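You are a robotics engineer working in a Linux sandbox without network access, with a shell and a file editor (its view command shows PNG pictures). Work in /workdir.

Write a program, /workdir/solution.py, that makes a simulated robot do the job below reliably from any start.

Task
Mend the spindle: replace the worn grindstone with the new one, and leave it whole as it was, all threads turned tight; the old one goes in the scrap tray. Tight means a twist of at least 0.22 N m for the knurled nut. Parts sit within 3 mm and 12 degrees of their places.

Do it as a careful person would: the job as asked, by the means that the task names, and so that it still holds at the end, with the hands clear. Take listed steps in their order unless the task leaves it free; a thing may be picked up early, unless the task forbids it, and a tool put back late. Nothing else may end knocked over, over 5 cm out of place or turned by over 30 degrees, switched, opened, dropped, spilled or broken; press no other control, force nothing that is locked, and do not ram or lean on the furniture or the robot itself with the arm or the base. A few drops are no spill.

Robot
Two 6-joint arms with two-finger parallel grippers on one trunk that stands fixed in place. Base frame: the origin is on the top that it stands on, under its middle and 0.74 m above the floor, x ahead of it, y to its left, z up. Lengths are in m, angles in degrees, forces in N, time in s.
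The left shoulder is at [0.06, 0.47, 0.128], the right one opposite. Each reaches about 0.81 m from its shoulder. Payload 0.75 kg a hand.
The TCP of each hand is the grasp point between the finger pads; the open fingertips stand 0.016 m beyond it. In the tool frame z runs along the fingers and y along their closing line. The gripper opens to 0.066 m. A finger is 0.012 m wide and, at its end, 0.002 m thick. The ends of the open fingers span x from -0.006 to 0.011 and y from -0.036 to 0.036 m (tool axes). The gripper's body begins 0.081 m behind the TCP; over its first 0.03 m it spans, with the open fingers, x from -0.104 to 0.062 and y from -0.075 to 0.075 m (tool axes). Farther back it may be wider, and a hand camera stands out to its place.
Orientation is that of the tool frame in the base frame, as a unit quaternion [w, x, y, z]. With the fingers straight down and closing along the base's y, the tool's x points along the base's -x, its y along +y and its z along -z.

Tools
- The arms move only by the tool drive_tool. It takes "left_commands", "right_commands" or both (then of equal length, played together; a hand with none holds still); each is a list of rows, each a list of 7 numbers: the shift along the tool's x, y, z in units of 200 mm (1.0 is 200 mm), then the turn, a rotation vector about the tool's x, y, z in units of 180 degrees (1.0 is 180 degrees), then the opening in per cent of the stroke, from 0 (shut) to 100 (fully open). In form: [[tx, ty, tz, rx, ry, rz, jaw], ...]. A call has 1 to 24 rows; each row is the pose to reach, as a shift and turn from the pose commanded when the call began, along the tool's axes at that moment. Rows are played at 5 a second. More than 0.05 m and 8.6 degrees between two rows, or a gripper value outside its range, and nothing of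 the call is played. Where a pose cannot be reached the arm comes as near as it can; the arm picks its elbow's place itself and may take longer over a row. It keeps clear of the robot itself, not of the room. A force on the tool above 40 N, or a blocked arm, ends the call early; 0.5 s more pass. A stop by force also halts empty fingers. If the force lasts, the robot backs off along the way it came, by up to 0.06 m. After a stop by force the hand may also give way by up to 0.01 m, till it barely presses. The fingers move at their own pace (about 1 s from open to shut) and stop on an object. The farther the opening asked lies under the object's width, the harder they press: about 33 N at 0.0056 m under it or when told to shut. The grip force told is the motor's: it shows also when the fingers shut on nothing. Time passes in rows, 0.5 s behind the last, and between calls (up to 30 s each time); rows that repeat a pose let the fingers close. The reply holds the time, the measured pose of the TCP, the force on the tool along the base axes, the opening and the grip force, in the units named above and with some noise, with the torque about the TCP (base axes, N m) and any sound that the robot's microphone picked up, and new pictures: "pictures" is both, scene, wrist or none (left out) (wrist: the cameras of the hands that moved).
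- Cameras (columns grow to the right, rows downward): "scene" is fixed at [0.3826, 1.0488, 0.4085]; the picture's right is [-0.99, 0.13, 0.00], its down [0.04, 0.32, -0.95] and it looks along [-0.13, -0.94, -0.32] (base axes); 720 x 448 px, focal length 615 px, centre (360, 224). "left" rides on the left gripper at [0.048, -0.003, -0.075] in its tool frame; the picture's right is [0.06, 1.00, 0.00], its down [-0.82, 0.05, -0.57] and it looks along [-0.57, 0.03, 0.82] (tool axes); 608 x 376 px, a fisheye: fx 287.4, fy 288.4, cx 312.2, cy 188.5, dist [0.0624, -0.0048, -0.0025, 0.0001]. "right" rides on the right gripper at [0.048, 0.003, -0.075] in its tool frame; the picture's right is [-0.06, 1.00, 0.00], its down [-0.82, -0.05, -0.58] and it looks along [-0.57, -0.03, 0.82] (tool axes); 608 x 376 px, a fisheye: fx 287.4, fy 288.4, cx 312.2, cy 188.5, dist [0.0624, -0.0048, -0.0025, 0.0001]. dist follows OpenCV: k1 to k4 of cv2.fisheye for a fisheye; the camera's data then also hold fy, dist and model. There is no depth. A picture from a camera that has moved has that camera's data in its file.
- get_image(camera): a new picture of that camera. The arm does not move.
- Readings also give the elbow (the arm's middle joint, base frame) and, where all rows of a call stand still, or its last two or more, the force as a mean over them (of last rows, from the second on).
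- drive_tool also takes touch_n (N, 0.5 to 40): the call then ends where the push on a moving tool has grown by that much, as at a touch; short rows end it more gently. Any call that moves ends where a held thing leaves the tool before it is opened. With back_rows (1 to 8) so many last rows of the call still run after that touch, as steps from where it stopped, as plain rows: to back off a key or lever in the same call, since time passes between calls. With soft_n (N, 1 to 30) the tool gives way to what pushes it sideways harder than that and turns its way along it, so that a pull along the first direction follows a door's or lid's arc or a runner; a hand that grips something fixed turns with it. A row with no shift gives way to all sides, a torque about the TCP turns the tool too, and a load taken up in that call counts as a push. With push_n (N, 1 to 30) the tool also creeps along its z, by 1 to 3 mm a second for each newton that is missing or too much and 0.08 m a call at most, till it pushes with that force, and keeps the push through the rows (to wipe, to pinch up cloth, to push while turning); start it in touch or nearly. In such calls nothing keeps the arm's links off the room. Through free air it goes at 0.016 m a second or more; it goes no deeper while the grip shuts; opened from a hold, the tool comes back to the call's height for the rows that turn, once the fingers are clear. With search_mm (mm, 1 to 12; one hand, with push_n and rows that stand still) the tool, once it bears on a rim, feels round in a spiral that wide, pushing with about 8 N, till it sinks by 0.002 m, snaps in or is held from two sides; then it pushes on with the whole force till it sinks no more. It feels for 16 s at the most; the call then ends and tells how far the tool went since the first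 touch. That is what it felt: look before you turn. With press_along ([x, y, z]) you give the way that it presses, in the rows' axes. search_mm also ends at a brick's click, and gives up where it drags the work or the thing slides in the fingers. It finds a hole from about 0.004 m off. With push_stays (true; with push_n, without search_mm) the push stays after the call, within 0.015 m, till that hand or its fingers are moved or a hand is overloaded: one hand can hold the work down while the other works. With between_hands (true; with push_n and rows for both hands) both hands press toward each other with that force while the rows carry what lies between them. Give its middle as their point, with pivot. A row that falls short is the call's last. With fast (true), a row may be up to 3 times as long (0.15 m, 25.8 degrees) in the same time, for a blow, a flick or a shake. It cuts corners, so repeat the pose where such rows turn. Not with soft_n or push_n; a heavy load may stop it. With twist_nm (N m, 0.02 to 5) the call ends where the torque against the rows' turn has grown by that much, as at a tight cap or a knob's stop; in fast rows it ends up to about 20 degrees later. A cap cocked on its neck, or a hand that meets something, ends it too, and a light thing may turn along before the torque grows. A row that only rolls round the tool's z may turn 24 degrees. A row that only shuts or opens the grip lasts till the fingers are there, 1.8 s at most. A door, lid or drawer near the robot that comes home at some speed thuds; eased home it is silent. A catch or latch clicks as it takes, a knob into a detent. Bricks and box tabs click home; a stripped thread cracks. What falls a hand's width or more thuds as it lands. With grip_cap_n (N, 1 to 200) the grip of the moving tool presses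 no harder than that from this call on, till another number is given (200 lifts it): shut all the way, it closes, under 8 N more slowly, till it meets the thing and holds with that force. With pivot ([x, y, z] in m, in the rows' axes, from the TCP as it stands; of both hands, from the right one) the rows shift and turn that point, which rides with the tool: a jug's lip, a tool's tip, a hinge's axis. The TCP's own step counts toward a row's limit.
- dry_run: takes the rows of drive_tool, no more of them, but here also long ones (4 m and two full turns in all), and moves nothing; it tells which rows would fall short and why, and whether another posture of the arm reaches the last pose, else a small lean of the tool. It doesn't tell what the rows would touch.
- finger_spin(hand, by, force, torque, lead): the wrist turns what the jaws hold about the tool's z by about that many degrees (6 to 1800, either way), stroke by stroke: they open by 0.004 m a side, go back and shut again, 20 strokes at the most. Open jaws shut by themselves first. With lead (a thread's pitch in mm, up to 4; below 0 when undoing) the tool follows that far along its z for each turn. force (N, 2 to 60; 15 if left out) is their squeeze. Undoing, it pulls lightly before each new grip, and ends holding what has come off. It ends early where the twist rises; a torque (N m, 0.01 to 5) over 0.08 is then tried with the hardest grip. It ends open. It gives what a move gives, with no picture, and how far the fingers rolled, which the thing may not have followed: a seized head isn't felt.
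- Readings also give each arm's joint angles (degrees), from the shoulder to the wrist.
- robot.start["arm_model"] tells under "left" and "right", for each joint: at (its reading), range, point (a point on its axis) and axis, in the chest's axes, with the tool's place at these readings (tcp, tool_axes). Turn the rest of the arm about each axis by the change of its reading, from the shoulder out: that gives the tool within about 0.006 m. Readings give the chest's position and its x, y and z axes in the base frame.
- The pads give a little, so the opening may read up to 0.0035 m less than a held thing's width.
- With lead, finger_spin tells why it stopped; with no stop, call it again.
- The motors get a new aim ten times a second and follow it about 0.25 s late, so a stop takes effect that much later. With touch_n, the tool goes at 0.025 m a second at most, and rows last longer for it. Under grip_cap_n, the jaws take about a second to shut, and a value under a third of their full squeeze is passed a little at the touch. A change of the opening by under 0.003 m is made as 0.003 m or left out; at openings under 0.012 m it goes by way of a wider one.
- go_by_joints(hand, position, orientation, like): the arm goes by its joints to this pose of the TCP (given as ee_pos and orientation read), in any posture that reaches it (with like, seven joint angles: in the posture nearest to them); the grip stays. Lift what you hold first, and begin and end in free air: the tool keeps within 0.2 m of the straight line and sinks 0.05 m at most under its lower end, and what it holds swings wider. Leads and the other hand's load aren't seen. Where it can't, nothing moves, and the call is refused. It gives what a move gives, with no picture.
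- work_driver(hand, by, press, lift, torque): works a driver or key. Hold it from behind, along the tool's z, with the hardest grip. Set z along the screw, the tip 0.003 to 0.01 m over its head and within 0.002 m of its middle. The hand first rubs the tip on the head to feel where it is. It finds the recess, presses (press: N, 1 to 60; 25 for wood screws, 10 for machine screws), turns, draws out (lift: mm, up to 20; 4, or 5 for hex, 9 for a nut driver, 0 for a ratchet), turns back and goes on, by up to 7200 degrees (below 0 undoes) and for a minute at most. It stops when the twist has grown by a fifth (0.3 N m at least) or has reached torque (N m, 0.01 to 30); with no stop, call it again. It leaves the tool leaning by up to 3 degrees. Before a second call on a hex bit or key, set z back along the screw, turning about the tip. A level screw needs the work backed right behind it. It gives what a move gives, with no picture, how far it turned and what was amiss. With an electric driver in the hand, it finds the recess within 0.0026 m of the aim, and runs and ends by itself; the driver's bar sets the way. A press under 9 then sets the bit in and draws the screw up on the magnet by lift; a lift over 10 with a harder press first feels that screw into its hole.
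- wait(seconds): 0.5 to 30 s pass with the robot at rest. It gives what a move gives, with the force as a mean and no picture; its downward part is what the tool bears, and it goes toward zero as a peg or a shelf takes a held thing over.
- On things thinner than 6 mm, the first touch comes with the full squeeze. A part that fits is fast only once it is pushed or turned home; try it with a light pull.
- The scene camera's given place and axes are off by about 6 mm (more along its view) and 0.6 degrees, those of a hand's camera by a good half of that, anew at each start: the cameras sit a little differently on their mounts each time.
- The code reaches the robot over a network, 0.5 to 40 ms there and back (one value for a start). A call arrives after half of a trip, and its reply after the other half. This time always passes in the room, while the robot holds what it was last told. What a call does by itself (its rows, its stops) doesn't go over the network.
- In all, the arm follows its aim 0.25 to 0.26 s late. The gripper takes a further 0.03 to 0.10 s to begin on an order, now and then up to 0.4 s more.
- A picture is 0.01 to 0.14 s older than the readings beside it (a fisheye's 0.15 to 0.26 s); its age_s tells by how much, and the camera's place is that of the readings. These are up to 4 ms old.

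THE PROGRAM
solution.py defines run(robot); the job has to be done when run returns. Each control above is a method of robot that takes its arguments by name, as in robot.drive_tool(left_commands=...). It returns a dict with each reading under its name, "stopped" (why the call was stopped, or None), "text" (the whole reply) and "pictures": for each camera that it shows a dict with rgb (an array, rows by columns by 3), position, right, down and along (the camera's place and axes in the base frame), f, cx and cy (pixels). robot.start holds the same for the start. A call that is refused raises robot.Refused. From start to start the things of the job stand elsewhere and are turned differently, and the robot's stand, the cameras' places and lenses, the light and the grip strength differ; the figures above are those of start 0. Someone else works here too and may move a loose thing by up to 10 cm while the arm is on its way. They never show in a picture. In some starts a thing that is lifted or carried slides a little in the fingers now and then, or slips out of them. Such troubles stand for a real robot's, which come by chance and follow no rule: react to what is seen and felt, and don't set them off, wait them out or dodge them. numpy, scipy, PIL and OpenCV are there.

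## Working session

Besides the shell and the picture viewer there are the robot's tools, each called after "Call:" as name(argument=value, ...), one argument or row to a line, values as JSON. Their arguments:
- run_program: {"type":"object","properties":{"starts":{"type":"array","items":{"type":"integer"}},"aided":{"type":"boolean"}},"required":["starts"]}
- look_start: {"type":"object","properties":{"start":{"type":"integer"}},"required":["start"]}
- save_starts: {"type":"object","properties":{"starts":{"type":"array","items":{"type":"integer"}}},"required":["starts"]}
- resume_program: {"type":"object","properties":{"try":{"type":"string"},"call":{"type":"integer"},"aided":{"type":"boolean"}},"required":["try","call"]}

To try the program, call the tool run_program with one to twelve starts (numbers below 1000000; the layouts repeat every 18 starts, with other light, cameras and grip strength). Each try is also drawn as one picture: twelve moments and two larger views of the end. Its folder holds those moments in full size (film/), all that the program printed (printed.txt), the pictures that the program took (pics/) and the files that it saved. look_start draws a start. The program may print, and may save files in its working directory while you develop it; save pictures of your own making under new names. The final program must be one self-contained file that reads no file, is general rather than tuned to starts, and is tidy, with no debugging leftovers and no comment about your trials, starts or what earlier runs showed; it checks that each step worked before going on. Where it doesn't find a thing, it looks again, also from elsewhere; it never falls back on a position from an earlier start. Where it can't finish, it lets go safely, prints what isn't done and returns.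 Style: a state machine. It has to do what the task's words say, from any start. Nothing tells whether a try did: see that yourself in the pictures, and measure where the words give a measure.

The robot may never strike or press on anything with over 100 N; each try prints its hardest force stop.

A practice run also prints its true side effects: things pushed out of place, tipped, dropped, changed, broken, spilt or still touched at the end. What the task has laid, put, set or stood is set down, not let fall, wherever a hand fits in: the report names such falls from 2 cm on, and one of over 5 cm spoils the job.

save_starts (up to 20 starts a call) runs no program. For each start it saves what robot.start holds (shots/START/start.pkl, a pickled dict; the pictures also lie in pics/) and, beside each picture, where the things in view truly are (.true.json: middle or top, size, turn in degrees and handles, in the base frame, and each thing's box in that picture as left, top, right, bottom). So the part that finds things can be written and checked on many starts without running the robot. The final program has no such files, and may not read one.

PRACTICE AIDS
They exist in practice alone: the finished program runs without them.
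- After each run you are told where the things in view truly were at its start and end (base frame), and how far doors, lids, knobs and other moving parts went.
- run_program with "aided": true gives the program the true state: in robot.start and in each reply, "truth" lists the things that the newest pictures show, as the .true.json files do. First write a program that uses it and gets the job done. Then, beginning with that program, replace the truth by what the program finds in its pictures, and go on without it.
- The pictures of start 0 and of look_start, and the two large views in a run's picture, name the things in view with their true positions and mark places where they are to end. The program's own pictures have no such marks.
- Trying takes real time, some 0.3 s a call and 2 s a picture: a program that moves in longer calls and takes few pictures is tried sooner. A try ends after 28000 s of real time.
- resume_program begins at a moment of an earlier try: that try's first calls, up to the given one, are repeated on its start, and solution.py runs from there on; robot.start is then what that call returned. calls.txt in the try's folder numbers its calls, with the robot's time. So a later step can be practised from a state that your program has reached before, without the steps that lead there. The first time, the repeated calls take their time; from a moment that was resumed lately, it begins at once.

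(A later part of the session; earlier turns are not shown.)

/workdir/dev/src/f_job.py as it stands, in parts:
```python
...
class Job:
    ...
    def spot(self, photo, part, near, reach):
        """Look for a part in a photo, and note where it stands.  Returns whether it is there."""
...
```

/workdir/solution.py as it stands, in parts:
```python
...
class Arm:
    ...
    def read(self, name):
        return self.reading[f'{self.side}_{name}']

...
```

```bash
cd /workdir && ls dev dev/src dev/src_final_v1 && diff -ru dev/src_final_v1 dev/src | head -400
```

```text
dev:
ba.py
base0.py
build.sh
cache
cam.py
e1.py
e10.py
e11.py
e12.py
e13.py
e14.py
e15.py
e2.py
e3.py
e4.py
e5.py
e6.py
e7.py
e8.py
e9.py
ed.py
final_v1.py
fingers.py
g.pkl
kin.py
lib.py
lying.py
mont.py
o.sh
replay.py
resume.sh
scan.py
shots.py
slips.py
src
src_before_049
src_final_v1
src_v1
src_v2
src_v3
src_v3b
surv.py
t1.py
t2.py
t_1024.py
t_11.py
t_137.py
t_137b.py
t_137c.py
t_219.py
t_anom.py
t_axis.py
t_cal.py
t_cal2.py
t_cal3.py
t_calsum.py
t_drops.py
t_fric.py
t_fric2.py
t_gap.py
t_hold.py
t_leaf.py
t_leaf2.py
t_lying.py
t_mc.py
t_mcg.py
t_mcp.py
t_mcw.py
t_moved.py
t_new.py
t_nopose.py
t_parts.py
t_plan.py
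t_rake.py
t_right.py
t_ring.py
t_slide.py
t_someone.py
t_start.py
t_stray.py
t_wide.py
t_wring.py
t_yaw.py
tags.py
tumbled.pkl
wrap.py
x1.py
x10.py
x11.py
x2.py
x3.py
x4.py
x5.py
x6.py
x7.py
x8.py
x9.py

dev/src:
a_geometry.py
b_photo.py
c_things.py
d_arm.py
e_room.py
f_job.py

dev/src_final_v1:
a_geometry.py
b_photo.py
c_things.py
d_arm.py
e_room.py
f_job.py
diff -ru dev/src_final_v1/b_photo.py dev/src/b_photo.py
--- dev/src_final_v1/b_photo.py	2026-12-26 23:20:30.165023627 +0000
+++ dev/src/b_photo.py	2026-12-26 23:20:30.223824407 +0000
@@ -153,7 +153,8 @@
 def align(photo, outline, pose, cov, search=0, pieces=1, start=np.zeros(6)):
     """Move `pose` by a step of prior covariance `cov` till the outline lies on edges.
 
-    With `search`, each of the outline's `pieces` is first sought within so many pixels."""
+    With `search`, each of the outline's `pieces` (their number, or the indices at which it is
+    cut) is first sought within so many pixels."""
     step, prior, contrast = start, np.linalg.inv(cov), outline[:, 6]
     posterior = cov
 
diff -ru dev/src_final_v1/d_arm.py dev/src/d_arm.py
--- dev/src_final_v1/d_arm.py	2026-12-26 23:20:30.165505054 +0000
+++ dev/src/d_arm.py	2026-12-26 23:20:30.225277148 +0000
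@@ -265,8 +265,9 @@
         start = min((step_of(inverse(pose) @ guess @ upright(np.zeros(3), yaw))
                      for yaw in (0, 180)), key=np.linalg.norm)
         outline = spindle_outline(photo, pose @ nudge(start), self.guard)
-        fit = align(photo, outline, pose, prior, search=10, start=start)
-        if fit.quality() < 0.55 or fit.match.sum() < 80:
+        plate = outline[:, 2] < REST_TOP
+        fit = align(photo, outline, pose, prior, 16, [plate.sum()], start)
+        if min(fit.quality(plate), fit.quality(~plate)) < 0.6 or fit.match.sum() < 80:
             return False
         gain = cov @ slope.T @ np.linalg.inv(prior)
         self.state = self.state + gain @ fit.step
diff -ru dev/src_final_v1/f_job.py dev/src/f_job.py
--- dev/src_final_v1/f_job.py	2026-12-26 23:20:30.165951832 +0000
+++ dev/src/f_job.py	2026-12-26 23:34:39.328072076 +0000
@@ -305,7 +305,7 @@
         pose, quality = fit_part(photo, part, part.pose, spread(0.1, 0.002), search=12)
         if quality > 0.3:
             part.foot = pose[:3, 3]
-        return quality > 0.3
+        return quality > 0.3 or self.spot(photo, part, part.foot, 0.02)
 
     def seek_lost(self):
         for part in self.parts:
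@@ -467,7 +467,7 @@
         self.stroke, self.nut_lean = (YAWS[yaw], YAWS[yaw] + 10 * steps[length]), LEANS[lean]
 
     def choose_grip(self, part, goal):
-        """The arm, the opening and the tool pose with which to take a part."""
+        """The least cost of taking a part, and the arm, the opening and the tool pose for it."""
         arms, uses = ([self.worker], 2) if part.place == 'spindle' else (self.arms, 1)
         openings = [FULL_OPENING, part.tight_opening] if part.tumbled else [part.opening]
         hands = list(product(arms, openings))
@@ -478,9 +478,29 @@
         else:
             grips = part.tumbled_grips()
             costs = [self.room.righting_cost(arm, part, grips, opening) for arm, opening in hands]
-        failed = sum(angle_between(grips, grip) < 25 for grip in part.tried)
-        hand, lean, yaw = cheapest(np.array(costs) + 1.5 * failed ** 2)
-        return *hands[hand], grips[lean, yaw]
+        costs = np.add(costs, 1.5 * sum(angle_between(grips, g) < 25 for g in part.tried) ** 2)
+        hand, lean, yaw = np.unravel_index(np.argmin(costs), costs.shape)
+        return costs.min(), *hands[hand], grips[lean, yaw]
+
+    def choose_rake(self, part, goal):
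+        """The arm, the tool pose and the shift that draw a part to where a grip fits."""
+        room, pose, ignoring = self.room, part.pose, self.room.beneath(part, part.middle)
+        touch = apply(pose, [min(part.height / 2, 0.025) * UP])[0]
+        tips = hand_pose(touch, YAWS, np.c_[np.arange(-30, 56, 5)], [PAD_MIDDLE, 0, FINGERTIP])
+        shifts = np.vstack([circle(length, 0, 16)[:, :3] for length in (0.04, 0.08, 0.14)])
+        costs = np.full((len(shifts), 2, *tips.shape[:2]), np.inf)
+        for k, shift in enumerate(shifts):
+            way = upright(np.outer(np.linspace(0, 1, 5), shift))
+            gap = room.gaps(apply(way[1:] @ pose, part.hull()), [part]).min()
+            if gap > -0.015:
+                part.put(way[-1] @ pose)
+                later = self.choose_grip(part, goal)[0] + 10 * np.linalg.norm(shift)
+                part.put(pose)
+                costs[k] = [room.cost(arm, way[::2, None, None] @ tips, 0, ignoring).sum(axis=0)
+                            for arm in self.arms]
+                costs[k] += later + (lean_of(tips) / 25) ** 2 + 500 * max(0.005 - gap, 0)
+        shift, arm, lean, yaw = cheapest(costs)
+        return self.arms[arm], tips[lean, yaw], shifts[shift]
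 
     def spot_costs(self, part):
         """How ill each spot of bare table suits a part, for what stands near it."""
@@ -562,13 +582,12 @@
                 return next(arm for arm in self.arms if arm.load is part)
             if part is self.guard and part.home is not None:
                 self.face_guard()
-            try:
-                arm, opening, grip = self.choose_grip(part, goal)
-            except Setback:
-                if part is self.guard or distance(part.middle, self.guard.middle) > 0.2:
-                    part.place = 'lost'     # it is to be looked at anew
-                    raise
-                self.park(self.take(self.guard, 'table'), 'spindle')
+            cost, arm, opening, grip = self.choose_grip(part, goal)
+            if cost == np.inf:
+                if part is not self.guard and distance(part.middle, self.guard.middle) < 0.17:
+                    self.park(self.take(self.guard, 'table'), 'spindle')
+                else:
+                    self.rake(part, goal)
                 continue
             part.tried += (grip,)
             if self.take_hold(arm, part, grip, opening):
@@ -580,6 +599,24 @@
                     self.check_hold(arm, part)
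         raise Setback(f'the {part.name} keeps getting away')
 
+    def rake(self, part, goal):
+        """Draw a part out of a tight place, with the shut fingers in its bore or on its wall."""
+        try:
+            arm, tips, shift = self.choose_rake(part, goal)
+            in_part = inverse(part.pose) @ tips
+            self.go(arm, raised(tips, part.radius + 0.025))
+            self.track(arm.photo(), part)
+            tips = part.pose @ in_part
+            arm.set_fingers(0)
+            arm.settle(raised(tips, part.radius + 0.01))
+            arm.lower(raised(tips, -part.middle[2] - 0.01))
+            way = np.outer(np.linspace(0, 1, 8), shift) - 0.007 * UP
+            arm.follow(arm.joints_for(upright(way) @ arm.pose()), pace=0.006, rest=1)
+            part.put(upright(shift) @ part.pose)
+            arm.move(tips[2, 3] + part.radius + 0.025 - arm.height(), pace=0.012)
+        finally:
+            part.place = 'lost'     # it is to be looked at anew
+
     def note_home(self, arm, part):
         """Remember where the thing in the hand sits, as the place that a part is to go to."""
         if part.home is None:
```

```bash
cd /workdir && cat dev/build.sh && wc -l dev/src/*
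```

```text
#!/bin/bash
# build.sh            -> final solution.py
# build.sh dev [file] -> with the logging wrapper (and an optional experiment that redefines run)
cd /workdir
cat dev/src/*.py > solution.py
if [ "$1" = dev ]; then cat $2 dev/wrap.py >> solution.py; fi
python3 -m py_compile solution.py && rm -rf __pycache__ && wc -l solution.py
   157 dev/src/a_geometry.py
   190 dev/src/b_photo.py
   516 dev/src/c_things.py
   278 dev/src/d_arm.py
   226 dev/src/e_room.py
   822 dev/src/f_job.py
  2189 total
```

```bash
cd /workdir && cp -r dev/src dev/src_with_rake && cp dev/src_final_v1/f_job.py dev/src/f_job.py && python3 - <<'E'
p='dev/src/f_job.py'
s=open(p).read()
old="        return quality > 0.3\n"
assert s.count(old)==1
s=s.replace(old,"        return quality > 0.3 or self.spot(photo, part, part.foot, 0.02)\n")
open(p,'w').write(s)
E
diff -ru dev/src_final_v1 dev/src; dev/build.sh; awk 'length>100' solution.py | wc -l; python3 -m pyflakes solution.py 2>&1 | head
```

```text
diff -ru dev/src_final_v1/b_photo.py dev/src/b_photo.py
--- dev/src_final_v1/b_photo.py	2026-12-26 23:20:30.165023627 +0000
+++ dev/src/b_photo.py	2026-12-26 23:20:30.223824407 +0000
@@ -153,7 +153,8 @@
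 def align(photo, outline, pose, cov, search=0, pieces=1, start=np.zeros(6)):
     """Move `pose` by a step of prior covariance `cov` till the outline lies on edges.
 
-    With `search`, each of the outline's `pieces` is first sought within so many pixels."""
+    With `search`, each of the outline's `pieces` (their number, or the indices at which it is
+    cut) is first sought within so many pixels."""
     step, prior, contrast = start, np.linalg.inv(cov), outline[:, 6]
     posterior = cov
 
diff -ru dev/src_final_v1/d_arm.py dev/src/d_arm.py
--- dev/src_final_v1/d_arm.py	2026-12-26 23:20:30.165505054 +0000
+++ dev/src/d_arm.py	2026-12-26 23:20:30.225277148 +0000
@@ -265,8 +265,9 @@
         start = min((step_of(inverse(pose) @ guess @ upright(np.zeros(3), yaw))
                      for yaw in (0, 180)), key=np.linalg.norm)
         outline = spindle_outline(photo, pose @ nudge(start), self.guard)
-        fit = align(photo, outline, pose, prior, search=10, start=start)
-        if fit.quality() < 0.55 or fit.match.sum() < 80:
+        plate = outline[:, 2] < REST_TOP
+        fit = align(photo, outline, pose, prior, 16, [plate.sum()], start)
+        if min(fit.quality(plate), fit.quality(~plate)) < 0.6 or fit.match.sum() < 80:
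             return False
         gain = cov @ slope.T @ np.linalg.inv(prior)
         self.state = self.state + gain @ fit.step
diff -ru dev/src_final_v1/f_job.py dev/src/f_job.py
--- dev/src_final_v1/f_job.py	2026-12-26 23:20:30.165951832 +0000
+++ dev/src/f_job.py	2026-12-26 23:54:20.588942544 +0000
@@ -305,7 +305,7 @@
         pose, quality = fit_part(photo, part, part.pose, spread(0.1, 0.002), search=12)
         if quality > 0.3:
             part.foot = pose[:3, 3]
-        return quality > 0.3
+        return quality > 0.3 or self.spot(photo, part, part.foot, 0.02)
 
     def seek_lost(self):
         for part in self.parts:
2152 solution.py
0
python3.13: No module named pyflakes
```

```bash
cd /workdir && cat dev/src/f_job.py | sed -n 1,420p
```

```text
# ---------------------------------------------------------------------------------------- job

PITCH = 0.00175
THREAD_LENGTH = 0.01            # how far above its seat the nut leaves the thread
TIGHT, FIRM = 0.3, 0.38         # N m as read: what is enough, and what is aimed for
SNAP_FORCE = 35.0               # the hardest press on the guard, N
SETBACKS = 6                    # so often a state may fail
ROUNDS = 6                      # so often a part may be taken up within one step
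SURVEY = (([0.38, 0.37, 0.32], -15, 0), ([0.27, 0.25, 0.32], -20, 0), ([0.2, 0.2, 0.36], 35, 30),
          ([0.15, 0.2, 0.32], -15, 18), ([0.2, 0.3, 0.32], -70, 12))    # left TCP, yaw and lean
SIGHTS = np.array([[-0.04, 0, 0.18], [-0.055, 0, 0.24], [-0.065, 0, 0.28]])     # in the tool frame
AROUND = np.r_[np.zeros((1, 3)), circle(1, 0, 5)[:, :3]]    # a point, and five about it
SIGHTS_PAST_LOAD = np.array([[-0.01, side * 0.15, z] for side in (-1, 1) for z in (0.17, 0.22)])


class State(Enum):
    SURVEY = 'find the spindle, the tray and the new stone'
    GAUGE = 'measure where they stand'
    GUARD_OFF = 'take off the guard'
    NUT_OFF = 'unscrew the nut'
    FLANGE_OFF = 'take off the flange'
    WORN_OUT = 'put the worn stone in the scrap tray'
    NEW_IN = 'fit the new stone'
    FLANGE_ON = 'fit the flange'
    NUT_ON = 'start the nut on its thread'
    NUT_DOWN = 'run the nut down'
    NUT_TIGHT = 'tighten the nut'
    GUARD_ON = 'fit the guard'
    CHECK = 'check that all is in place'
    DONE = 'done'


def cheapest(costs):
    """Index of the least of an array of costs."""
    if not np.isfinite(costs).any():
        raise Setback('no pose within reach is clear of the things around')
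    return np.unravel_index(np.argmin(costs), np.shape(costs))


class Job:
    """The state machine.  Each state is a method, which may name a state to go back to."""

    def __init__(self, robot):
        self.robot = robot
        self.troubles = (Setback, robot.Refused, ValueError, cv2.error)     # a fit may break down
        self.arms = [Arm(robot, 'left'), Arm(robot, 'right')]
        self.parts = spindle_parts()
        self.worn, self.flange, self.nut, self.guard, self.new = self.parts
        self.room = Room(self.arms, self.parts)
        self.worker = self.arms[0]      # the arm that is nearer to the spindle
        self.gauged = []                # the arms whose joint offsets have been learnt
        self.views = []                 # (arm, photo) of the survey
        self.known_red = red_patches(robot.start['pictures']['scene'])      # in the fixed camera
        self.stroke = (0, 0)            # the yaws between which the hand turns the nut
        self.nut_lean = 0
        self.twist = 0                  # the most that the seated nut has taken
        self.setbacks = dict.fromkeys(State, 0)
        self.state = State.SURVEY

    def run(self):
        order = list(State)
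        while self.state is not State.DONE and self.setbacks[self.state] < SETBACKS:
            state = self.state
            try:
                self.state = getattr(self, state.name.lower())() or order[order.index(state) + 1]
            except self.troubles as trouble:
                print(f'Trouble while trying to {state.value}: {trouble}')
                self.attempt(self.recover)
            self.setbacks[state] += order.index(self.state) <= order.index(state)
        if self.state is not State.DONE:
            print('Not done:', '; '.join(s.value for s in order[order.index(self.state):-1]))
        self.leave()

    def attempt(self, action, *arguments):
        try:
            action(*arguments)
        except self.troubles as trouble:
            print(f'Trouble: {trouble}')

    def recover(self):
        """Note what has been dropped or pushed, and free the hands that carry nothing."""
        for arm in self.arms:
            if 'the force' in str(arm.reading['stopped']) and self.guard.place == 'table':
                self.guard.place = 'lost'       # it may be what the arm has met
            if arm.load:
                arm.set_fingers(0)
                if not arm.grips(arm.load):
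                    part, arm.load = arm.load, None
                    part.place, part.tumble = 'lost', None
                    part.foot = arm.load_pose()[:3, 3] * [1, 1, 0]
            if not arm.load and arm.opening < FULL_OPENING:
                arm.set_fingers(FULL_OPENING)

    def leave(self):
        """Set down whatever is held, and take both hands out of the way."""
        self.attempt(self.recover)
        for arm in self.arms:
            if arm.load:
                self.attempt(self.park, arm, 'table')
            if arm.load:
                self.attempt(arm.lower, raised(arm.pose(), -arm.load_pose()[2, 3] - 0.01))
                self.attempt(self.let_go, arm, 'table')
        for arm in self.arms:
            self.attempt(self.retire, arm)

    # ------------------------------------------------------------------------------- states

    def survey(self):
        self.views = []
        shift = 0.02 * (self.setbacks[State.SURVEY] + self.setbacks[State.GAUGE])
        for arm in self.arms:
            pictures = []
            for (x, y, z), yaw, lean in SURVEY:
                point = [x + shift, (y + shift * np.sin(130 * shift)) * arm.sign, z]
                self.go(arm, hand_pose(point, (yaw + 300 * shift) * arm.sign, lean))
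                pictures.append(arm.picture())
            arm.fit_mount(pictures)
            self.views += [(arm, arm.photo_of(picture)) for picture in pictures]
        for part, height in ((self.guard, PLATE_TOP), (self.new, 0)):
            guesses = [guess for _, photo in self.views for guess in part_guesses(
                photo, part, photo.pose[:3, 3] * [1, 1, 0] + [0.05, 0, height], 0.4, 1)]
            scores, feet = [score for score, _ in guesses], [pose[:3, 3] for _, pose in guesses]
            if max(scores, default=0) < 0.2:
                raise Setback(f'the {part.name} was not seen')
            support = [np.dot(scores, distance(feet, foot) < 0.04) for foot in feet]
            part.foot = feet[np.argmax(np.add(support, scores))]
        self.new.place = 'table'
        self.place_tray([photo for _, photo in self.views], [0.3, 0], 0.55)

    def gauge(self):
        room, guard = self.room, self.guard
        self.worker = min(self.arms, key=lambda arm: distance(arm.shoulder, guard.foot))
        helper = next(arm for arm in self.arms if arm is not self.worker)
        calibration, looks = Calibration(self.arms, guard), []
        for arm, slant in ((helper, 25), (self.worker, 30), (self.worker, 12)):
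            point, side = guard.foot + 0.05 * UP, 70 * self.setbacks[State.GAUGE] + arm.sign * 110
            if arm is helper and self.look_costs(arm, point, slant, side)[1].min() > 5:
                continue
            photo = self.look_at(arm, point, slant, side)
            if calibration.learn(arm, photo, guard.foot):
                guard.foot = calibration.spindle()[:3, 3] + PLATE_TOP * UP
                looks = looks or [v for v in self.views if calibration.learn(*v, guard.foot)]
                looks.append((arm, photo))
            elif arm is self.worker:
                print('The spindle does not show clearly')
                return State.SURVEY if self.setbacks[State.GAUGE] % 2 else State.GAUGE
        self.gauged = list(calibration.last_joints)
        axis, yaw = calibration.spindle()[:3, 3], heading(calibration.spindle()[:3, 0])
        fits = sum(guard_fit(arm.place_photo(photo), guard, axis + PLATE_TOP * UP, [yaw, yaw + 180])
                   for arm, photo in looks)
        guard.yaw = wrapped(yaw + 180 * np.argmax(fits))
        room.spindle = upright(axis, guard.yaw)
        for part in room.stack():
            part.foot = room.seat(part)
        photos = [arm.place_photo(photo) for arm, photo in self.views + looks[-1:]
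                  if arm in self.gauged]
        self.place_tray(photos, room.tray[:2, 3], 0.09)
        for photo in sorted(photos, key=lambda photo: distance(photo.pose[:3, 3], self.new.foot)):
            if self.spot(photo, self.new, self.new.foot, 0.06):
                self.new.foot[2] = 0
                break
        known = [block.hull(0.012) for block in room.blocks()]
        room.place_leaflet(find_leaflet(photos, axis, known))
        points = grid(np.arange(0, 0.6, 0.005), span(0.5, 0.005))
        bare = blur(bare_table(photos, axis, points), 4) > 0.96
        room.spots = points[::4, ::4][bare[::4, ::4]]
        self.choose_stroke()

    def guard_off(self):
        self.take_off(self.guard)

    def nut_off(self):
        nut = self.nut
        self.seek_lost()
        if nut.place == 'spindle':
            self.unscrew()
        self.take_off(nut)

    def flange_off(self):
        self.take_off(self.flange)

    def worn_out(self):
        if self.worn.place != 'tray':
            self.let_go(self.bring(self.worn, 'tray'), 'tray')
        self.check_tray()

    def new_in(self):
        self.put_on(self.new)

    def flange_on(self):
        self.put_on(self.flange)

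    def nut_on(self):
        arm, nut = self.worker, self.nut
        self.seek_lost()
        if nut.place == 'spindle':
            self.grip_nut(self.stroke[1])
        else:
            self.bring(nut, 'spindle')
            nut.foot = arm.load_pose()[:3, 3]
        self.roll_nut(max(self.stroke[0] - self.stroke[1], -200), twist_nm=0.2)
        if arm.comes_up(10):
            arm.load, nut.place = nut, 'hand'
            arm.move(0.02, pace=0.01)
            raise Setback('the nut has not caught the thread')
        arm.load, nut.place = None, 'spindle'

    def nut_down(self):
        for _ in range(self.most_strokes()):
            near_seat = self.nut_rise() < 0.0015 + PITCH * (self.stroke[1] - self.stroke[0]) / 360
            pace = ROW_TURN if near_seat else self.nut_pace()
            if self.turn_nut(*self.stroke[::-1], turn=pace, twist_nm=0.2):
                if self.nut_rise() < 0.003:
                    return State.NUT_TIGHT
                break
        print('The nut does not come to its seat, and is taken off for a new start')
        self.unscrew()
        return State.NUT_ON

    def nut_tight(self):
        arm, nut, tries = self.worker, self.nut, self.setbacks[State.NUT_TIGHT]
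        self.grip_nut(self.stroke[1] - 10 * tries)      # each try meets other knurls
        twist = arm.wring(FIRM)
        arm.set_fingers(nut.opening)
        self.twist = max(self.twist, twist) if twist > SNUG else 0
        if not self.twist:
            return State.NUT_DOWN
        if self.twist < (FIRM if tries < SETBACKS - 2 else TIGHT):
            raise Setback(f'the nut took only {self.twist:.2f} N m')
        arm.move(nut.bite + 0.025, pace=0.012)

    def guard_on(self):
        self.put_on(self.guard)

    def check(self):
        guard, spindle = self.guard, self.room.spindle
        self.face_guard()
        turned = abs(wrapped(guard.yaw - heading(spindle[:3, 0]))) > 7 + self.setbacks[State.CHECK]
        if turned or guard.tumbled or distance(guard.foot, spindle[:3, 3]) > 0.015:
            print('The guard does not sit in its place')
            return State.GUARD_ON

    # ------------------------------------------------------------------------------ looking

    def go(self, arm, pose):
        for other in self.arms:
            if other is not arm:
                self.retire(other)
        self.room.travel(arm, pose)

    def retire(self, arm):
        if np.linalg.norm((arm.pose() - arm.rest_pose)[:3, 3]) > 0.07:
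            self.room.travel(arm, arm.rest_pose)

    def look_costs(self, arm, point, slant=0, side=None):
        """Tool poses that show a point, best from `slant` degrees toward the heading `side`."""
        sights = SIGHTS_PAST_LOAD if arm.load else SIGHTS
        poses = hand_pose(point, YAWS, np.c_[np.arange(-30, 41, 10)], sights[:, None, None])
        eye = (poses @ arm.mount)[..., :3, 3] - point
        askew = np.degrees(np.arctan2(distance(eye, [0, 0]), eye[..., 2])) - slant
        costs = self.room.cost(arm, poses) + (askew / 20) ** 2 + 2 * np.linalg.norm(eye, axis=-1)
        costs += angle_between(poses, arm.pose()) / 200
        sight = point + np.multiply.outer(np.linspace(0.15, 0.7, 6), eye)
        costs += 2 * (self.room.gaps(sight).min(axis=0) < 0.01)
        if side is not None:
            costs += (wrapped(heading(eye) - side) / 50) ** 2
        return poses, costs

    def viewer(self, point):
        """The arm that best sees a point."""
        return min(self.arms, key=lambda arm: self.look_costs(arm, point)[1].min()
                   + distance(arm.pose()[:3, 3], point))

    def look_at(self, arm, point, slant=0, side=None):
        """Take a photo of a point, with the given arm or else with the one that sees it best."""
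        arm = arm or self.viewer(point)
        if not arm.load and arm.opening < FULL_OPENING:
            arm.set_fingers(FULL_OPENING)
        poses, costs = self.look_costs(arm, point, slant, side)
        self.go(arm, poses[cheapest(costs)])
        return self.check_hold(arm, arm.load) if arm.load else arm.photo()

    def spot(self, photo, part, near, reach):
        """Look for a part in a photo, and note where it stands.  Returns whether it is there."""
        others = [other.foot for other in self.parts
                  if other is not part and other.place in ('table', 'tray')]
        for score, pose in part_guesses(photo, part, near, reach):
            if score > part.faintest and all(distance(pose[:3, 3], foot) > 0.02 for foot in others):
                pose, quality = fit_part(photo, part, pose, spread(0.1, [0.002, 0.002, 0.003]))
                if quality > 0.52:
                    part.foot = pose[:3, 3]
                    return True
        return False

    def track(self, photo, part):
        """Measure anew where a part is that cannot be far off.  Returns whether it is there."""
        if part.tumbled:
            cov = spread([1.5, 1.5, 0.1], 0.004)
            pose, quality, _ = fit_lying([photo], part, part.pose, cov, search=20)
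            if quality > 0.42:
                part.tumble, part.foot = pose, pose[:3, 3]
            return quality > 0.42
        pose, quality = fit_part(photo, part, part.pose, spread(0.1, 0.002), search=12)
        if quality > 0.3:
            part.foot = pose[:3, 3]
        return quality > 0.3 or self.spot(photo, part, part.foot, 0.02)

    def seek_lost(self):
        for part in self.parts:
            if part.place == 'lost':
                self.seek(part)

    def seek(self, part):
        """Find a part that is not where it was: look there, then farther and farther around."""
        last, seat = part.middle * [1, 1, 0], self.room.seat(part)
        if distance(last, seat) < 0.09 and (part.colour or not part.tried):
            part.place = 'spindle'
            part.put(upright(seat + THREAD_LENGTH * UP * (part is self.nut), part.yaw))
            if self.track(self.look_at(self.worker, part.foot + part.height * UP, 15), part):
                return
        part.place, examined = 'lost', []
        rings = [circle(r, 0, count)[:, :3] for r, count in ((0, 1), (0.15, 5), (0.3, 9))]
        for point in last + np.vstack(rings):
            if min(self.look_costs(arm, point)[1].min() for arm in self.arms) > 12:
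                continue
            photo = self.without_others(self.look_at(None, point), part)
            for pose, quality, _ in find_lying([photo], part, point, 0.2)[:12]:
                middle = apply(pose, [part.height / 2 * UP])[0]
                if quality > 0.5 and all(distance(middle, other) > 0.02 for other in examined):
                    examined.append(middle)
                    if self.examine(part, middle):
                        return
        part.foot, part.tumble, part.tried = last, None, ()
        raise Setback(f'the {part.name} is not to be seen')

    def without_others(self, photo, part):
        """Mask the parts in a photo that might be taken for the one that is sought."""
        for other in self.parts:
            if other is not part and other.place not in ('hand', 'lost') and part.flat:
                mask_part(photo, other, other.pose)
        return photo

    def examine(self, part, point):
        """Learn from two sides how a part lies near a point.  Returns whether it is there."""
        axis = self.room.spindle[:3, 3]
        arm, side = self.viewer(point), heading(point - axis)
        if self.look_costs(arm, point)[1].min() > 12:
            return False
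        photos = [self.without_others(self.look_at(arm, point, 28, side + turn), part)
                  for turn in (-60, 60)]
        levels = (0, part.seat) if distance(point, axis) < 0.07 else (0,)
        fits = [fit for z in levels for fit in find_lying(photos, part, np.r_[point[:2], z], 0.05)]
        if not fits:
            return False
        pose, quality, proof = max(fits, key=lambda fit: fit[2])
        leaflet = self.room.leaflet     # its drawings are like the parts, the tray like the nut
        doubtful = part is self.nut or (leaflet and leaflet.gap(*pose[:3, 3]) < 0.01)
        in_stand = min(block.gap(*pose[:3, 3]) for block in self.room.stand) < 0.005
        if quality < (0.73 if doubtful else 0.58) or proof < 50 or in_stand:
            return False
        part.put(max(pose, part.grounded(pose), key=lambda each: each[2, 3]))
        threaded = not part.tumbled and distance(part.foot, axis) < 0.012
        part.place = 'spindle' if threaded else 'table'
        return True

    def place_tray(self, photos, near, reach):
        pose, share = max((find_tray(photo, near, reach) for photo in photos), key=lambda f: f[1])
        if share < 0.5:
            raise Setback('the tray was not seen')
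        self.room.tray = pose

    def face_guard(self):
        """Look at the guard's open side, to learn where it stands and how it is turned."""
        guard, yaws, clearest = self.guard, np.arange(-180, 180), 0
        for turn in (50, -50, 130, -130, 0):
            if guard.tumbled or clearest > 4:
                break
            photo = self.look_at(None, guard.foot + 0.05 * UP, 32, guard.yaw - 90 + turn)
            if not self.spot(photo, guard, guard.foot, 0.12):
                self.seek(guard)
                clearest = 0
                continue
            fits = guard_fit(photo, guard, guard.foot, yaws)
            best = np.argmax(fits)
            clarity = fits[best] - fits[abs(wrapped(yaws - yaws[best])) > 15].max()
            if clarity > max(clearest, 1.5):
                clearest, guard.yaw = clarity, yaws[best]
        if not (guard.tumbled or clearest):
            raise Setback('the open side of the guard does not show')

    def guard_has_strayed(self):
        """Whether the fixed camera shows that the guard has been moved, maybe into the way."""
        picture = self.robot.get_image(camera='scene')['pictures']['scene']
        known, self.known_red = self.known_red, np.maximum(self.known_red, red_patches(picture))
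        return stray_red(picture, known, self.guard) > 0.001

    def check_hold(self, arm, part):
        """Measure how a part sits between the fingers.  Returns the photo, the part masked."""
        photo, pose, quality = arm.photo(), arm.load_pose(), 1
        if part.tumbled:
            swings = tipped(np.zeros(3), 0, [0] if part.flat else span(72, 8))
            fits = [fit_lying([photo], part, guess, spread([3, 3, 0.1], 0.003))
                    for guess in arm.pose() @ swings @ arm.hold]
            seen, clarity, _ = max(fits, key=lambda fit: fit[2])
            pose = seen if clarity > 0.55 else pose
        else:
            slides = [fit_part(photo, part, raised(pose, -slide), spread(0.1, 0.003), search=14)
                      for slide in (0, 0.006, 0.012)]
            pose, quality = slides[np.argmax([fit[1] - 0.03 * k for k, fit in enumerate(slides)])]
            seen, better = fit_part(photo, part, pose, spread([4, 4, 0.1], 0.003), search=8)
            glaring = better > quality + 0.1 and angle_between(seen, pose) > 8
            if glaring or (part in (self.guard, self.new) and better > quality - 0.03):
                pose, quality = seen, better
        if quality < 0.3 or not arm.grips(part):
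            raise Setback(f'the {part.name} does not sit well in the hand')
        arm.hold = inverse(arm.pose()) @ pose
        mask_part(photo, part, pose)
        return photo
```

```bash
cd /workdir && cat dev/src/f_job.py | sed -n 420,800p
```

```text
        return photo

    def check_tray(self):
        """See that the worn stone lies in the tray."""
        room, worn = self.room, self.worn
        photo = self.look_at(None, worn.foot)
        if not self.spot(photo, worn, worn.foot, 0.12):
            self.seek(worn)
            photo = self.look_at(None, worn.foot)
        mask_part(photo, worn, worn.pose)
        self.place_tray([photo], room.tray[:2, 3], 0.15)
        inside = abs(inverse(room.tray) @ worn.pose)[:2, 3] < TRAY_HALF - worn.radius + 0.008
        worn.place = 'tray' if inside.all() and not worn.tumbled else 'table'
        if worn.place != 'tray':
            raise Setback('the worn stone does not lie in the tray')

    # ----------------------------------------------------------------------------- planning

    def grip_costs(self, arm, part, foot):
        """The cost of each grip on a part at a place, indexed [lean, yaw]."""
        return self.room.handling_cost(arm, part, part.grip(foot, YAWS, np.c_[LEANS]), foot)

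    def fitting_costs(self, arm, part, poses):
        """The cost of tool poses for fitting a part.

        The arm's errors cancel where it goes on from the stance in which its seat was seen."""
        costs = self.room.handling_cost(arm, part, poses, self.room.seat(part))
        possible = np.isfinite(costs) & (arm is self.worker)
        return np.where(possible, (angle_between(poses, part.stance) / 4.5) ** 2, np.inf)

    def onward_costs(self, arm, part, goal):
        """For each grip on a part as it stands, the cost of reaching its goal with that grip."""
        costs = np.zeros((len(LEANS), len(YAWS)))
        if goal == 'tray':
            costs = self.grip_costs(arm, part, self.room.tray[:3, 3] + TRAY_FLOOR * UP)
        elif goal == 'spindle':
            turn = heading(part.home[:3, 0]) - part.yaw if part is self.guard else 0
            poses = part.grip(self.room.seat(part), YAWS + turn, np.c_[LEANS])
            costs = self.fitting_costs(arm, part, poses)
        return costs if part is self.guard else np.tile(costs.min(axis=1)[:, None], len(YAWS))

    def choose_stroke(self):
        """Decide at which lean, and between which yaws, the hand is to turn the nut."""
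        costs, steps = self.grip_costs(self.worker, self.nut, self.nut.foot), np.arange(5, 29)
        strokes = [np.mean([np.roll(costs, -k, axis=1) for k in range(n + 1)], axis=0) + 20 / n
                   for n in steps]
        length, lean, yaw = cheapest(np.array(strokes))
        self.stroke, self.nut_lean = (YAWS[yaw], YAWS[yaw] + 10 * steps[length]), LEANS[lean]

    def choose_grip(self, part, goal):
        """The arm, the opening and the tool pose with which to take a part."""
        arms, uses = ([self.worker], 2) if part.place == 'spindle' else (self.arms, 1)
        openings = [FULL_OPENING, part.tight_opening] if part.tumbled else [part.opening]
        hands = list(product(arms, openings))
        if not part.tumbled:
            grips = part.grip(part.foot, YAWS, np.c_[LEANS])
            costs = [np.minimum(self.onward_costs(arm, part, goal), part.relay_cost)
                     + uses * self.grip_costs(arm, part, part.foot) for arm in arms]
        else:
            grips = part.tumbled_grips()
            costs = [self.room.righting_cost(arm, part, grips, opening) for arm, opening in hands]
        failed = sum(angle_between(grips, grip) < 25 for grip in part.tried)
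        hand, lean, yaw = cheapest(np.array(costs) + 1.5 * failed ** 2)
        return *hands[hand], grips[lean, yaw]

    def spot_costs(self, part):
        """How ill each spot of bare table suits a part, for what stands near it."""
        room, spots = self.room, self.room.spots
        gaps = room.gaps(spots) - part.radius
        costs = np.where(gaps > 0.012, 100 * np.maximum(0.025 - gaps, 0), np.inf)
        costs += 4 * distance(spots, room.spindle[:3, 3])
        costs += 20 * (np.linalg.norm(spots - part.foot, axis=1) < 0.04)
        for other in self.parts:
            if other is not part and other.place != 'lost':
                wanted = 0.18 if self.guard in (part, other) else 0.1
                costs += 15 * np.maximum(wanted - distance(spots, other.foot), 0)
        wanted = 0.1 + 0.7 * part.height
        return costs + 15 * np.maximum(wanted - distance(spots, room.tray[:3, 3]), 0)

    def retaking_cost(self, part, spot, onward, limit):
        """The cost of taking a part on from a spot or just beside it, as far as `limit`."""
        worst = 0
        for shift in 0.006 * AROUND:
            if worst < limit:
                cost = min((self.grip_costs(arm, part, spot + shift).min(axis=1) + later).min()
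                           for arm, later in onward.items() if np.isfinite(later).any())
                worst = np.clip(cost, worst, worst + 10) if shift.any() else cost
        return worst

    def choose_spot(self, arm, goal):
        """The pose in which to park the load, so that it can be taken on to its goal."""
        room, part = self.room, arm.load
        onward = {each: self.onward_costs(each, part, goal).min(axis=1) for each in self.arms}
        stance, costs = upright(np.zeros(3), part.yaw), self.spot_costs(part)
        if part.tumbled:
            stances, stance_costs = releases(part, arm.hold)
            stance = stances[cheapest(stance_costs)]
        least, best, unavoidable = np.inf, None, min(map(min, onward.values())) + 1
        for k in np.argsort(costs):
            if costs[k] + unavoidable >= least:
                break
            poses = upright(room.spots[k], YAWS) @ stance
            tools = poses @ inverse(arm.hold)
            here = room.handling_cost(arm, part, tools, room.spots[k]) + costs[k]
            here += angle_between(tools, arm.pose()) / 300
            if here.min() < least:
                here += self.retaking_cost(part, room.spots[k], onward, least - here.min())
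            if here.min() < least:
                least, best = here.min(), poses[np.argmin(here)]
        if best is None:
            raise Setback(f'there is no place to set the {part.name} down')
        return best

    # ----------------------------------------------------------------------------- handling

    def take_off(self, part):
        """Lift a part off the spindle and leave it standing on the table."""
        for _ in range(ROUNDS):
            self.seek_lost()
            aside = distance(part.foot, self.room.seat(part)) > 0.08 + part.radius
            if part.place == 'table' and aside and not part.tumbled:
                return
            self.park(self.take(part, 'table'), 'spindle')
        raise Setback(f'the {part.name} does not stay standing')

    def put_on(self, part):
        """Fit a part to the spindle, and see that it has stayed there."""
        self.seek_lost()
        if part.place != 'spindle' or part is self.guard:
            arm = self.bring(part, 'spindle')
            self.let_go(arm, 'spindle')
            if self.track(arm.photo(), part):
                return
        self.seek(part)
        if part.place != 'spindle':
            raise Setback(f'the {part.name} has not stayed on the spindle')

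    def take(self, part, goal):
        """Get a part into a hand, wherever it is.  Returns the arm that has it."""
        for _ in range(ROUNDS):
            self.seek_lost()
            if part.place == 'hand':
                return next(arm for arm in self.arms if arm.load is part)
            if part is self.guard and part.home is not None:
                self.face_guard()
            try:
                arm, opening, grip = self.choose_grip(part, goal)
            except Setback:
                if part is self.guard or distance(part.middle, self.guard.middle) > 0.2:
                    part.place = 'lost'     # it is to be looked at anew
                    raise
                self.park(self.take(self.guard, 'table'), 'spindle')
                continue
            part.tried += (grip,)
            if self.take_hold(arm, part, grip, opening):
                self.note_home(arm, self.new if part is self.worn else part)
                rise = self.room.rise(part, arm.pose())
                arm.load, part.place, part.tried = part, 'hand', ()
                arm.move(rise, pace=0.012)
                if part.tumbled:
                    self.check_hold(arm, part)
        raise Setback(f'the {part.name} keeps getting away')

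    def note_home(self, arm, part):
        """Remember where the thing in the hand sits, as the place that a part is to go to."""
        if part.home is None:
            part.home, part.stance = arm.load_pose(), arm.pose()

    def take_hold(self, arm, part, grip, opening):
        """Close the fingers on a part.  Returns False if it turns out to lie elsewhere."""
        lying = part.tumbled
        if part is not self.guard and not lying:
            part.yaw = heading(-grip[:3, 0])
        start, in_part = part.foot, inverse(part.pose) @ grip
        if lying:
            arm.set_fingers(FULL_OPENING)
        self.go(arm, part.approach(grip))
        if part is not self.guard and self.guard_has_strayed():
            self.seek(self.guard)
            return False
        for reach in (0.12, 0.03, 0.03, 0.03):
            before, photo = part.foot, arm.photo()
            loose = part.place != 'spindle' and not lying
            if not (loose and self.spot(photo, part, before, reach) or self.track(photo, part)):
                part.place = 'lost'
            grip = part.pose @ in_part
            if (part.place == 'lost' or distance(part.foot, start) > 0.025
                    or arm.leeway(arm.joints_for(grip)) < 0.5):
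                return False
            if reach < 0.1 and distance(part.foot, before) < 0.0015:
                break
            arm.opening = opening
            arm.settle(part.over(grip))
        if not any(not arm.lower(grip, push) or arm.height() - grip[2, 3] < 0.0025
                   for push in (5, 7)):
            raise Setback(f'the fingers do not get round the {part.name}')
        arm.set_fingers(0)
        if not arm.grips(part):
            part.place = 'lost'
            return False
        arm.hold = inverse(arm.pose()) @ part.pose
        self.check_hold(arm, part)
        return True

    def bring(self, part, goal):
        """Carry a part till it bears on its goal.  Returns the arm, which still holds it."""
        for _ in range(ROUNDS):
            arm = self.take(part, goal)
            if not part.tumbled:
                if self.fit_on(arm) if goal == 'spindle' else self.lay_in_tray(arm):
                    return arm
                part.relays += 1
            self.park(arm, goal)
            if part.relays > 1:
                part.place = 'lost'
        raise Setback(f'no hand gets the {part.name} to the {goal}')

    def fit_on(self, arm):
        """Lower the load onto the spindle.  Returns False if it needs another grip for that."""
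        part = arm.load
        turns = [0] if part is self.guard else np.arange(-180, 180, 3)
        homes = part.home @ upright(np.zeros(3), turns)
        costs = self.fitting_costs(arm, part, homes @ inverse(arm.hold))
        if costs.min() > part.relay_cost + 1:
            return False
        home = homes[cheapest(costs)]
        for shift in 0.0018 * AROUND:
            self.go(arm, raised(home, CLEAR_HEIGHT - part.seat) @ inverse(arm.hold))
            self.check_hold(arm, part)
            if self.slide_on(arm, upright(shift) @ home @ inverse(arm.hold)):
                return True
            arm.move(CLEAR_HEIGHT - arm.load_pose()[2, 3], pace=0.012)
        return False

    def slide_on(self, arm, seated):
        """Take the load down the shaft to the tool pose `seated`.  Returns if it got there."""
        part = arm.load
        arm.settle(raised(seated, SHAFT_TOP - part.seat + (0.008 if part is self.guard else 0.005)))
        end = raised(seated, THREAD_LENGTH if part is self.nut else 0)
        for push in (5, 7, 7, 7):
            if not arm.lower(raised(end, -0.012), push):
                return False
            if arm.height() - end[2, 3] < 0.004:
                return part is not self.guard or arm.press(end, SNAP_FORCE) or not arm.comes_up(10)
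            if push > 5:
                if part is self.guard or not arm.feel_for_hole():
                    return False
                end[:2, 3] = arm.pose()[:2, 3]
        return False

    def lay_in_tray(self, arm):
        """Lower the load into the tray.  Returns False if it needs another grip for that."""
        room = self.room
        for _ in range(5):
            foot = room.tray[:3, 3] + TRAY_FLOOR * UP
            poses = upright(foot, YAWS)
            costs = room.handling_cost(arm, arm.load, poses @ inverse(arm.hold), foot)
            if costs.min() > arm.load.relay_cost + 1:
                return False
            pose = poses[cheapest(costs)]
            seen, share = find_tray(self.hover(arm, pose), foot, 0.12)
            if share < 0.25:
                self.place_tray([self.look_at(arm, foot)], foot, 0.2)
            elif distance(seen[:3, 3], foot) > 0.012:
                room.tray = seen
            else:
                self.set_down(arm, pose)
                return True
        raise Setback('the tray is not under the hand')

    def park(self, arm, goal):
        part = arm.load
        for _ in range(3):
            pose, hold = self.choose_spot(arm, goal), arm.hold
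            self.hover(arm, pose)
            if angle_between(hold, arm.hold) < 8:
                break
        self.set_down(arm, pose)
        if part is self.flange and part.topple < tilt_of(pose) < 120:
            arm.drag(-pose[:3, 2])
        self.let_go(arm, 'table')

    def hover(self, arm, pose):
        """Bring the load just over a pose.  Returns a photo from there."""
        self.go(arm, raised(pose, 0.028) @ inverse(arm.hold))
        return self.check_hold(arm, arm.load)

    def set_down(self, arm, pose):
        """Lower the load till it stands."""
        standing, leeway = pose @ inverse(arm.hold), 0.011 + 0.003 * self.setbacks[self.state]
        if not any(arm.lower(raised(standing, -0.007 - leeway), push)
                   and arm.height() - standing[2, 3] < leeway for push in (5, 7)):
            arm.load.foot = pose[:3, 3]
            raise Setback(f'the {arm.load.name} does not come to stand')

    def let_go(self, arm, place):
        part, place = arm.load, 'lost' if arm.load.tumbled else place
        part.put(arm.load_pose())
        arm.set_fingers(min(max(part.opening, arm.read('width') + 0.01), FULL_OPENING))
        arm.load, part.place, part.tumble = None, place, None
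        arm.move(part.bite + 0.025, pace=0.012)

    # ------------------------------------------------------------------------------ the nut

    def most_strokes(self):
        return int(1.6 * 360 * THREAD_LENGTH / PITCH / (self.stroke[1] - self.stroke[0]))

    def nut_pace(self):
        return max(ROW_TURN, 18 - abs(self.nut_lean))

    def hand_yaw(self):
        middle = np.mean(self.stroke)
        return middle + wrapped(heading(-self.worker.pose()[:3, 0]) - middle)

    def nut_rise(self):
        return self.nut.foot[2] - self.nut.home[2, 3]

    def grip_nut(self, yaw):
        """Bring the open fingers round the nut at a yaw, centre them and close them."""
        arm, nut = self.worker, self.nut
        around = nut.grip(nut.foot, self.hand_yaw(), self.nut_lean)
        if np.linalg.norm((arm.pose() - around)[:3, 3]) > 0.008:
            found = self.take_hold(arm, nut, nut.grip(nut.foot, yaw, self.nut_lean), nut.opening)
        else:
            arm.set_fingers(nut.opening)
            arm.move(0, yaw - self.hand_yaw(), nut.foot, turn=self.nut_pace(), rest=1)
            found = self.track(arm.photo(), nut)
            grip = nut.grip(nut.foot, yaw, self.nut_lean)
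            for _ in range(3):
                if np.linalg.norm((arm.pose() - grip)[:3, 3]) > 0.0014:
                    arm.steer(grip)
            arm.set_fingers(0)
            arm.hold = inverse(arm.pose()) @ upright(nut.foot, yaw)
        if not found or not arm.grips(nut):
            nut.place = 'spindle'
            raise Setback('the fingers have not closed on the nut')

    def roll_nut(self, degrees, **options):
        """Turn the gripped nut along its thread.  Returns whether the twist ended the turn."""
        arm, start = self.worker, self.hand_yaw()
        options.setdefault('turn', self.nut_pace())
        stopped = arm.move(PITCH * degrees / 360, degrees, self.nut.foot, **options)
        self.nut.foot = self.nut.foot + PITCH * (self.hand_yaw() - start) / 360 * UP
        return stopped

    def turn_nut(self, start, end, **options):
        self.grip_nut(start)
        return self.roll_nut(end - start, **options)

    def unscrew(self):
        """Turn the nut till it comes off, and lift it."""
        arm, nut = self.worker, self.nut
        if nut.home is None:
            self.grip_nut(self.stroke[1])
            self.note_home(arm, nut)
        for _ in range(self.most_strokes()):
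            self.turn_nut(*self.stroke)
            if self.nut_rise() > 0.7 * THREAD_LENGTH and arm.comes_up(12):
                arm.load, nut.place = nut, 'hand'
                arm.move(0.02, pace=0.01)
                return
        raise Setback('the nut does not come off')


def run(robot):
    Job(robot).run()
```

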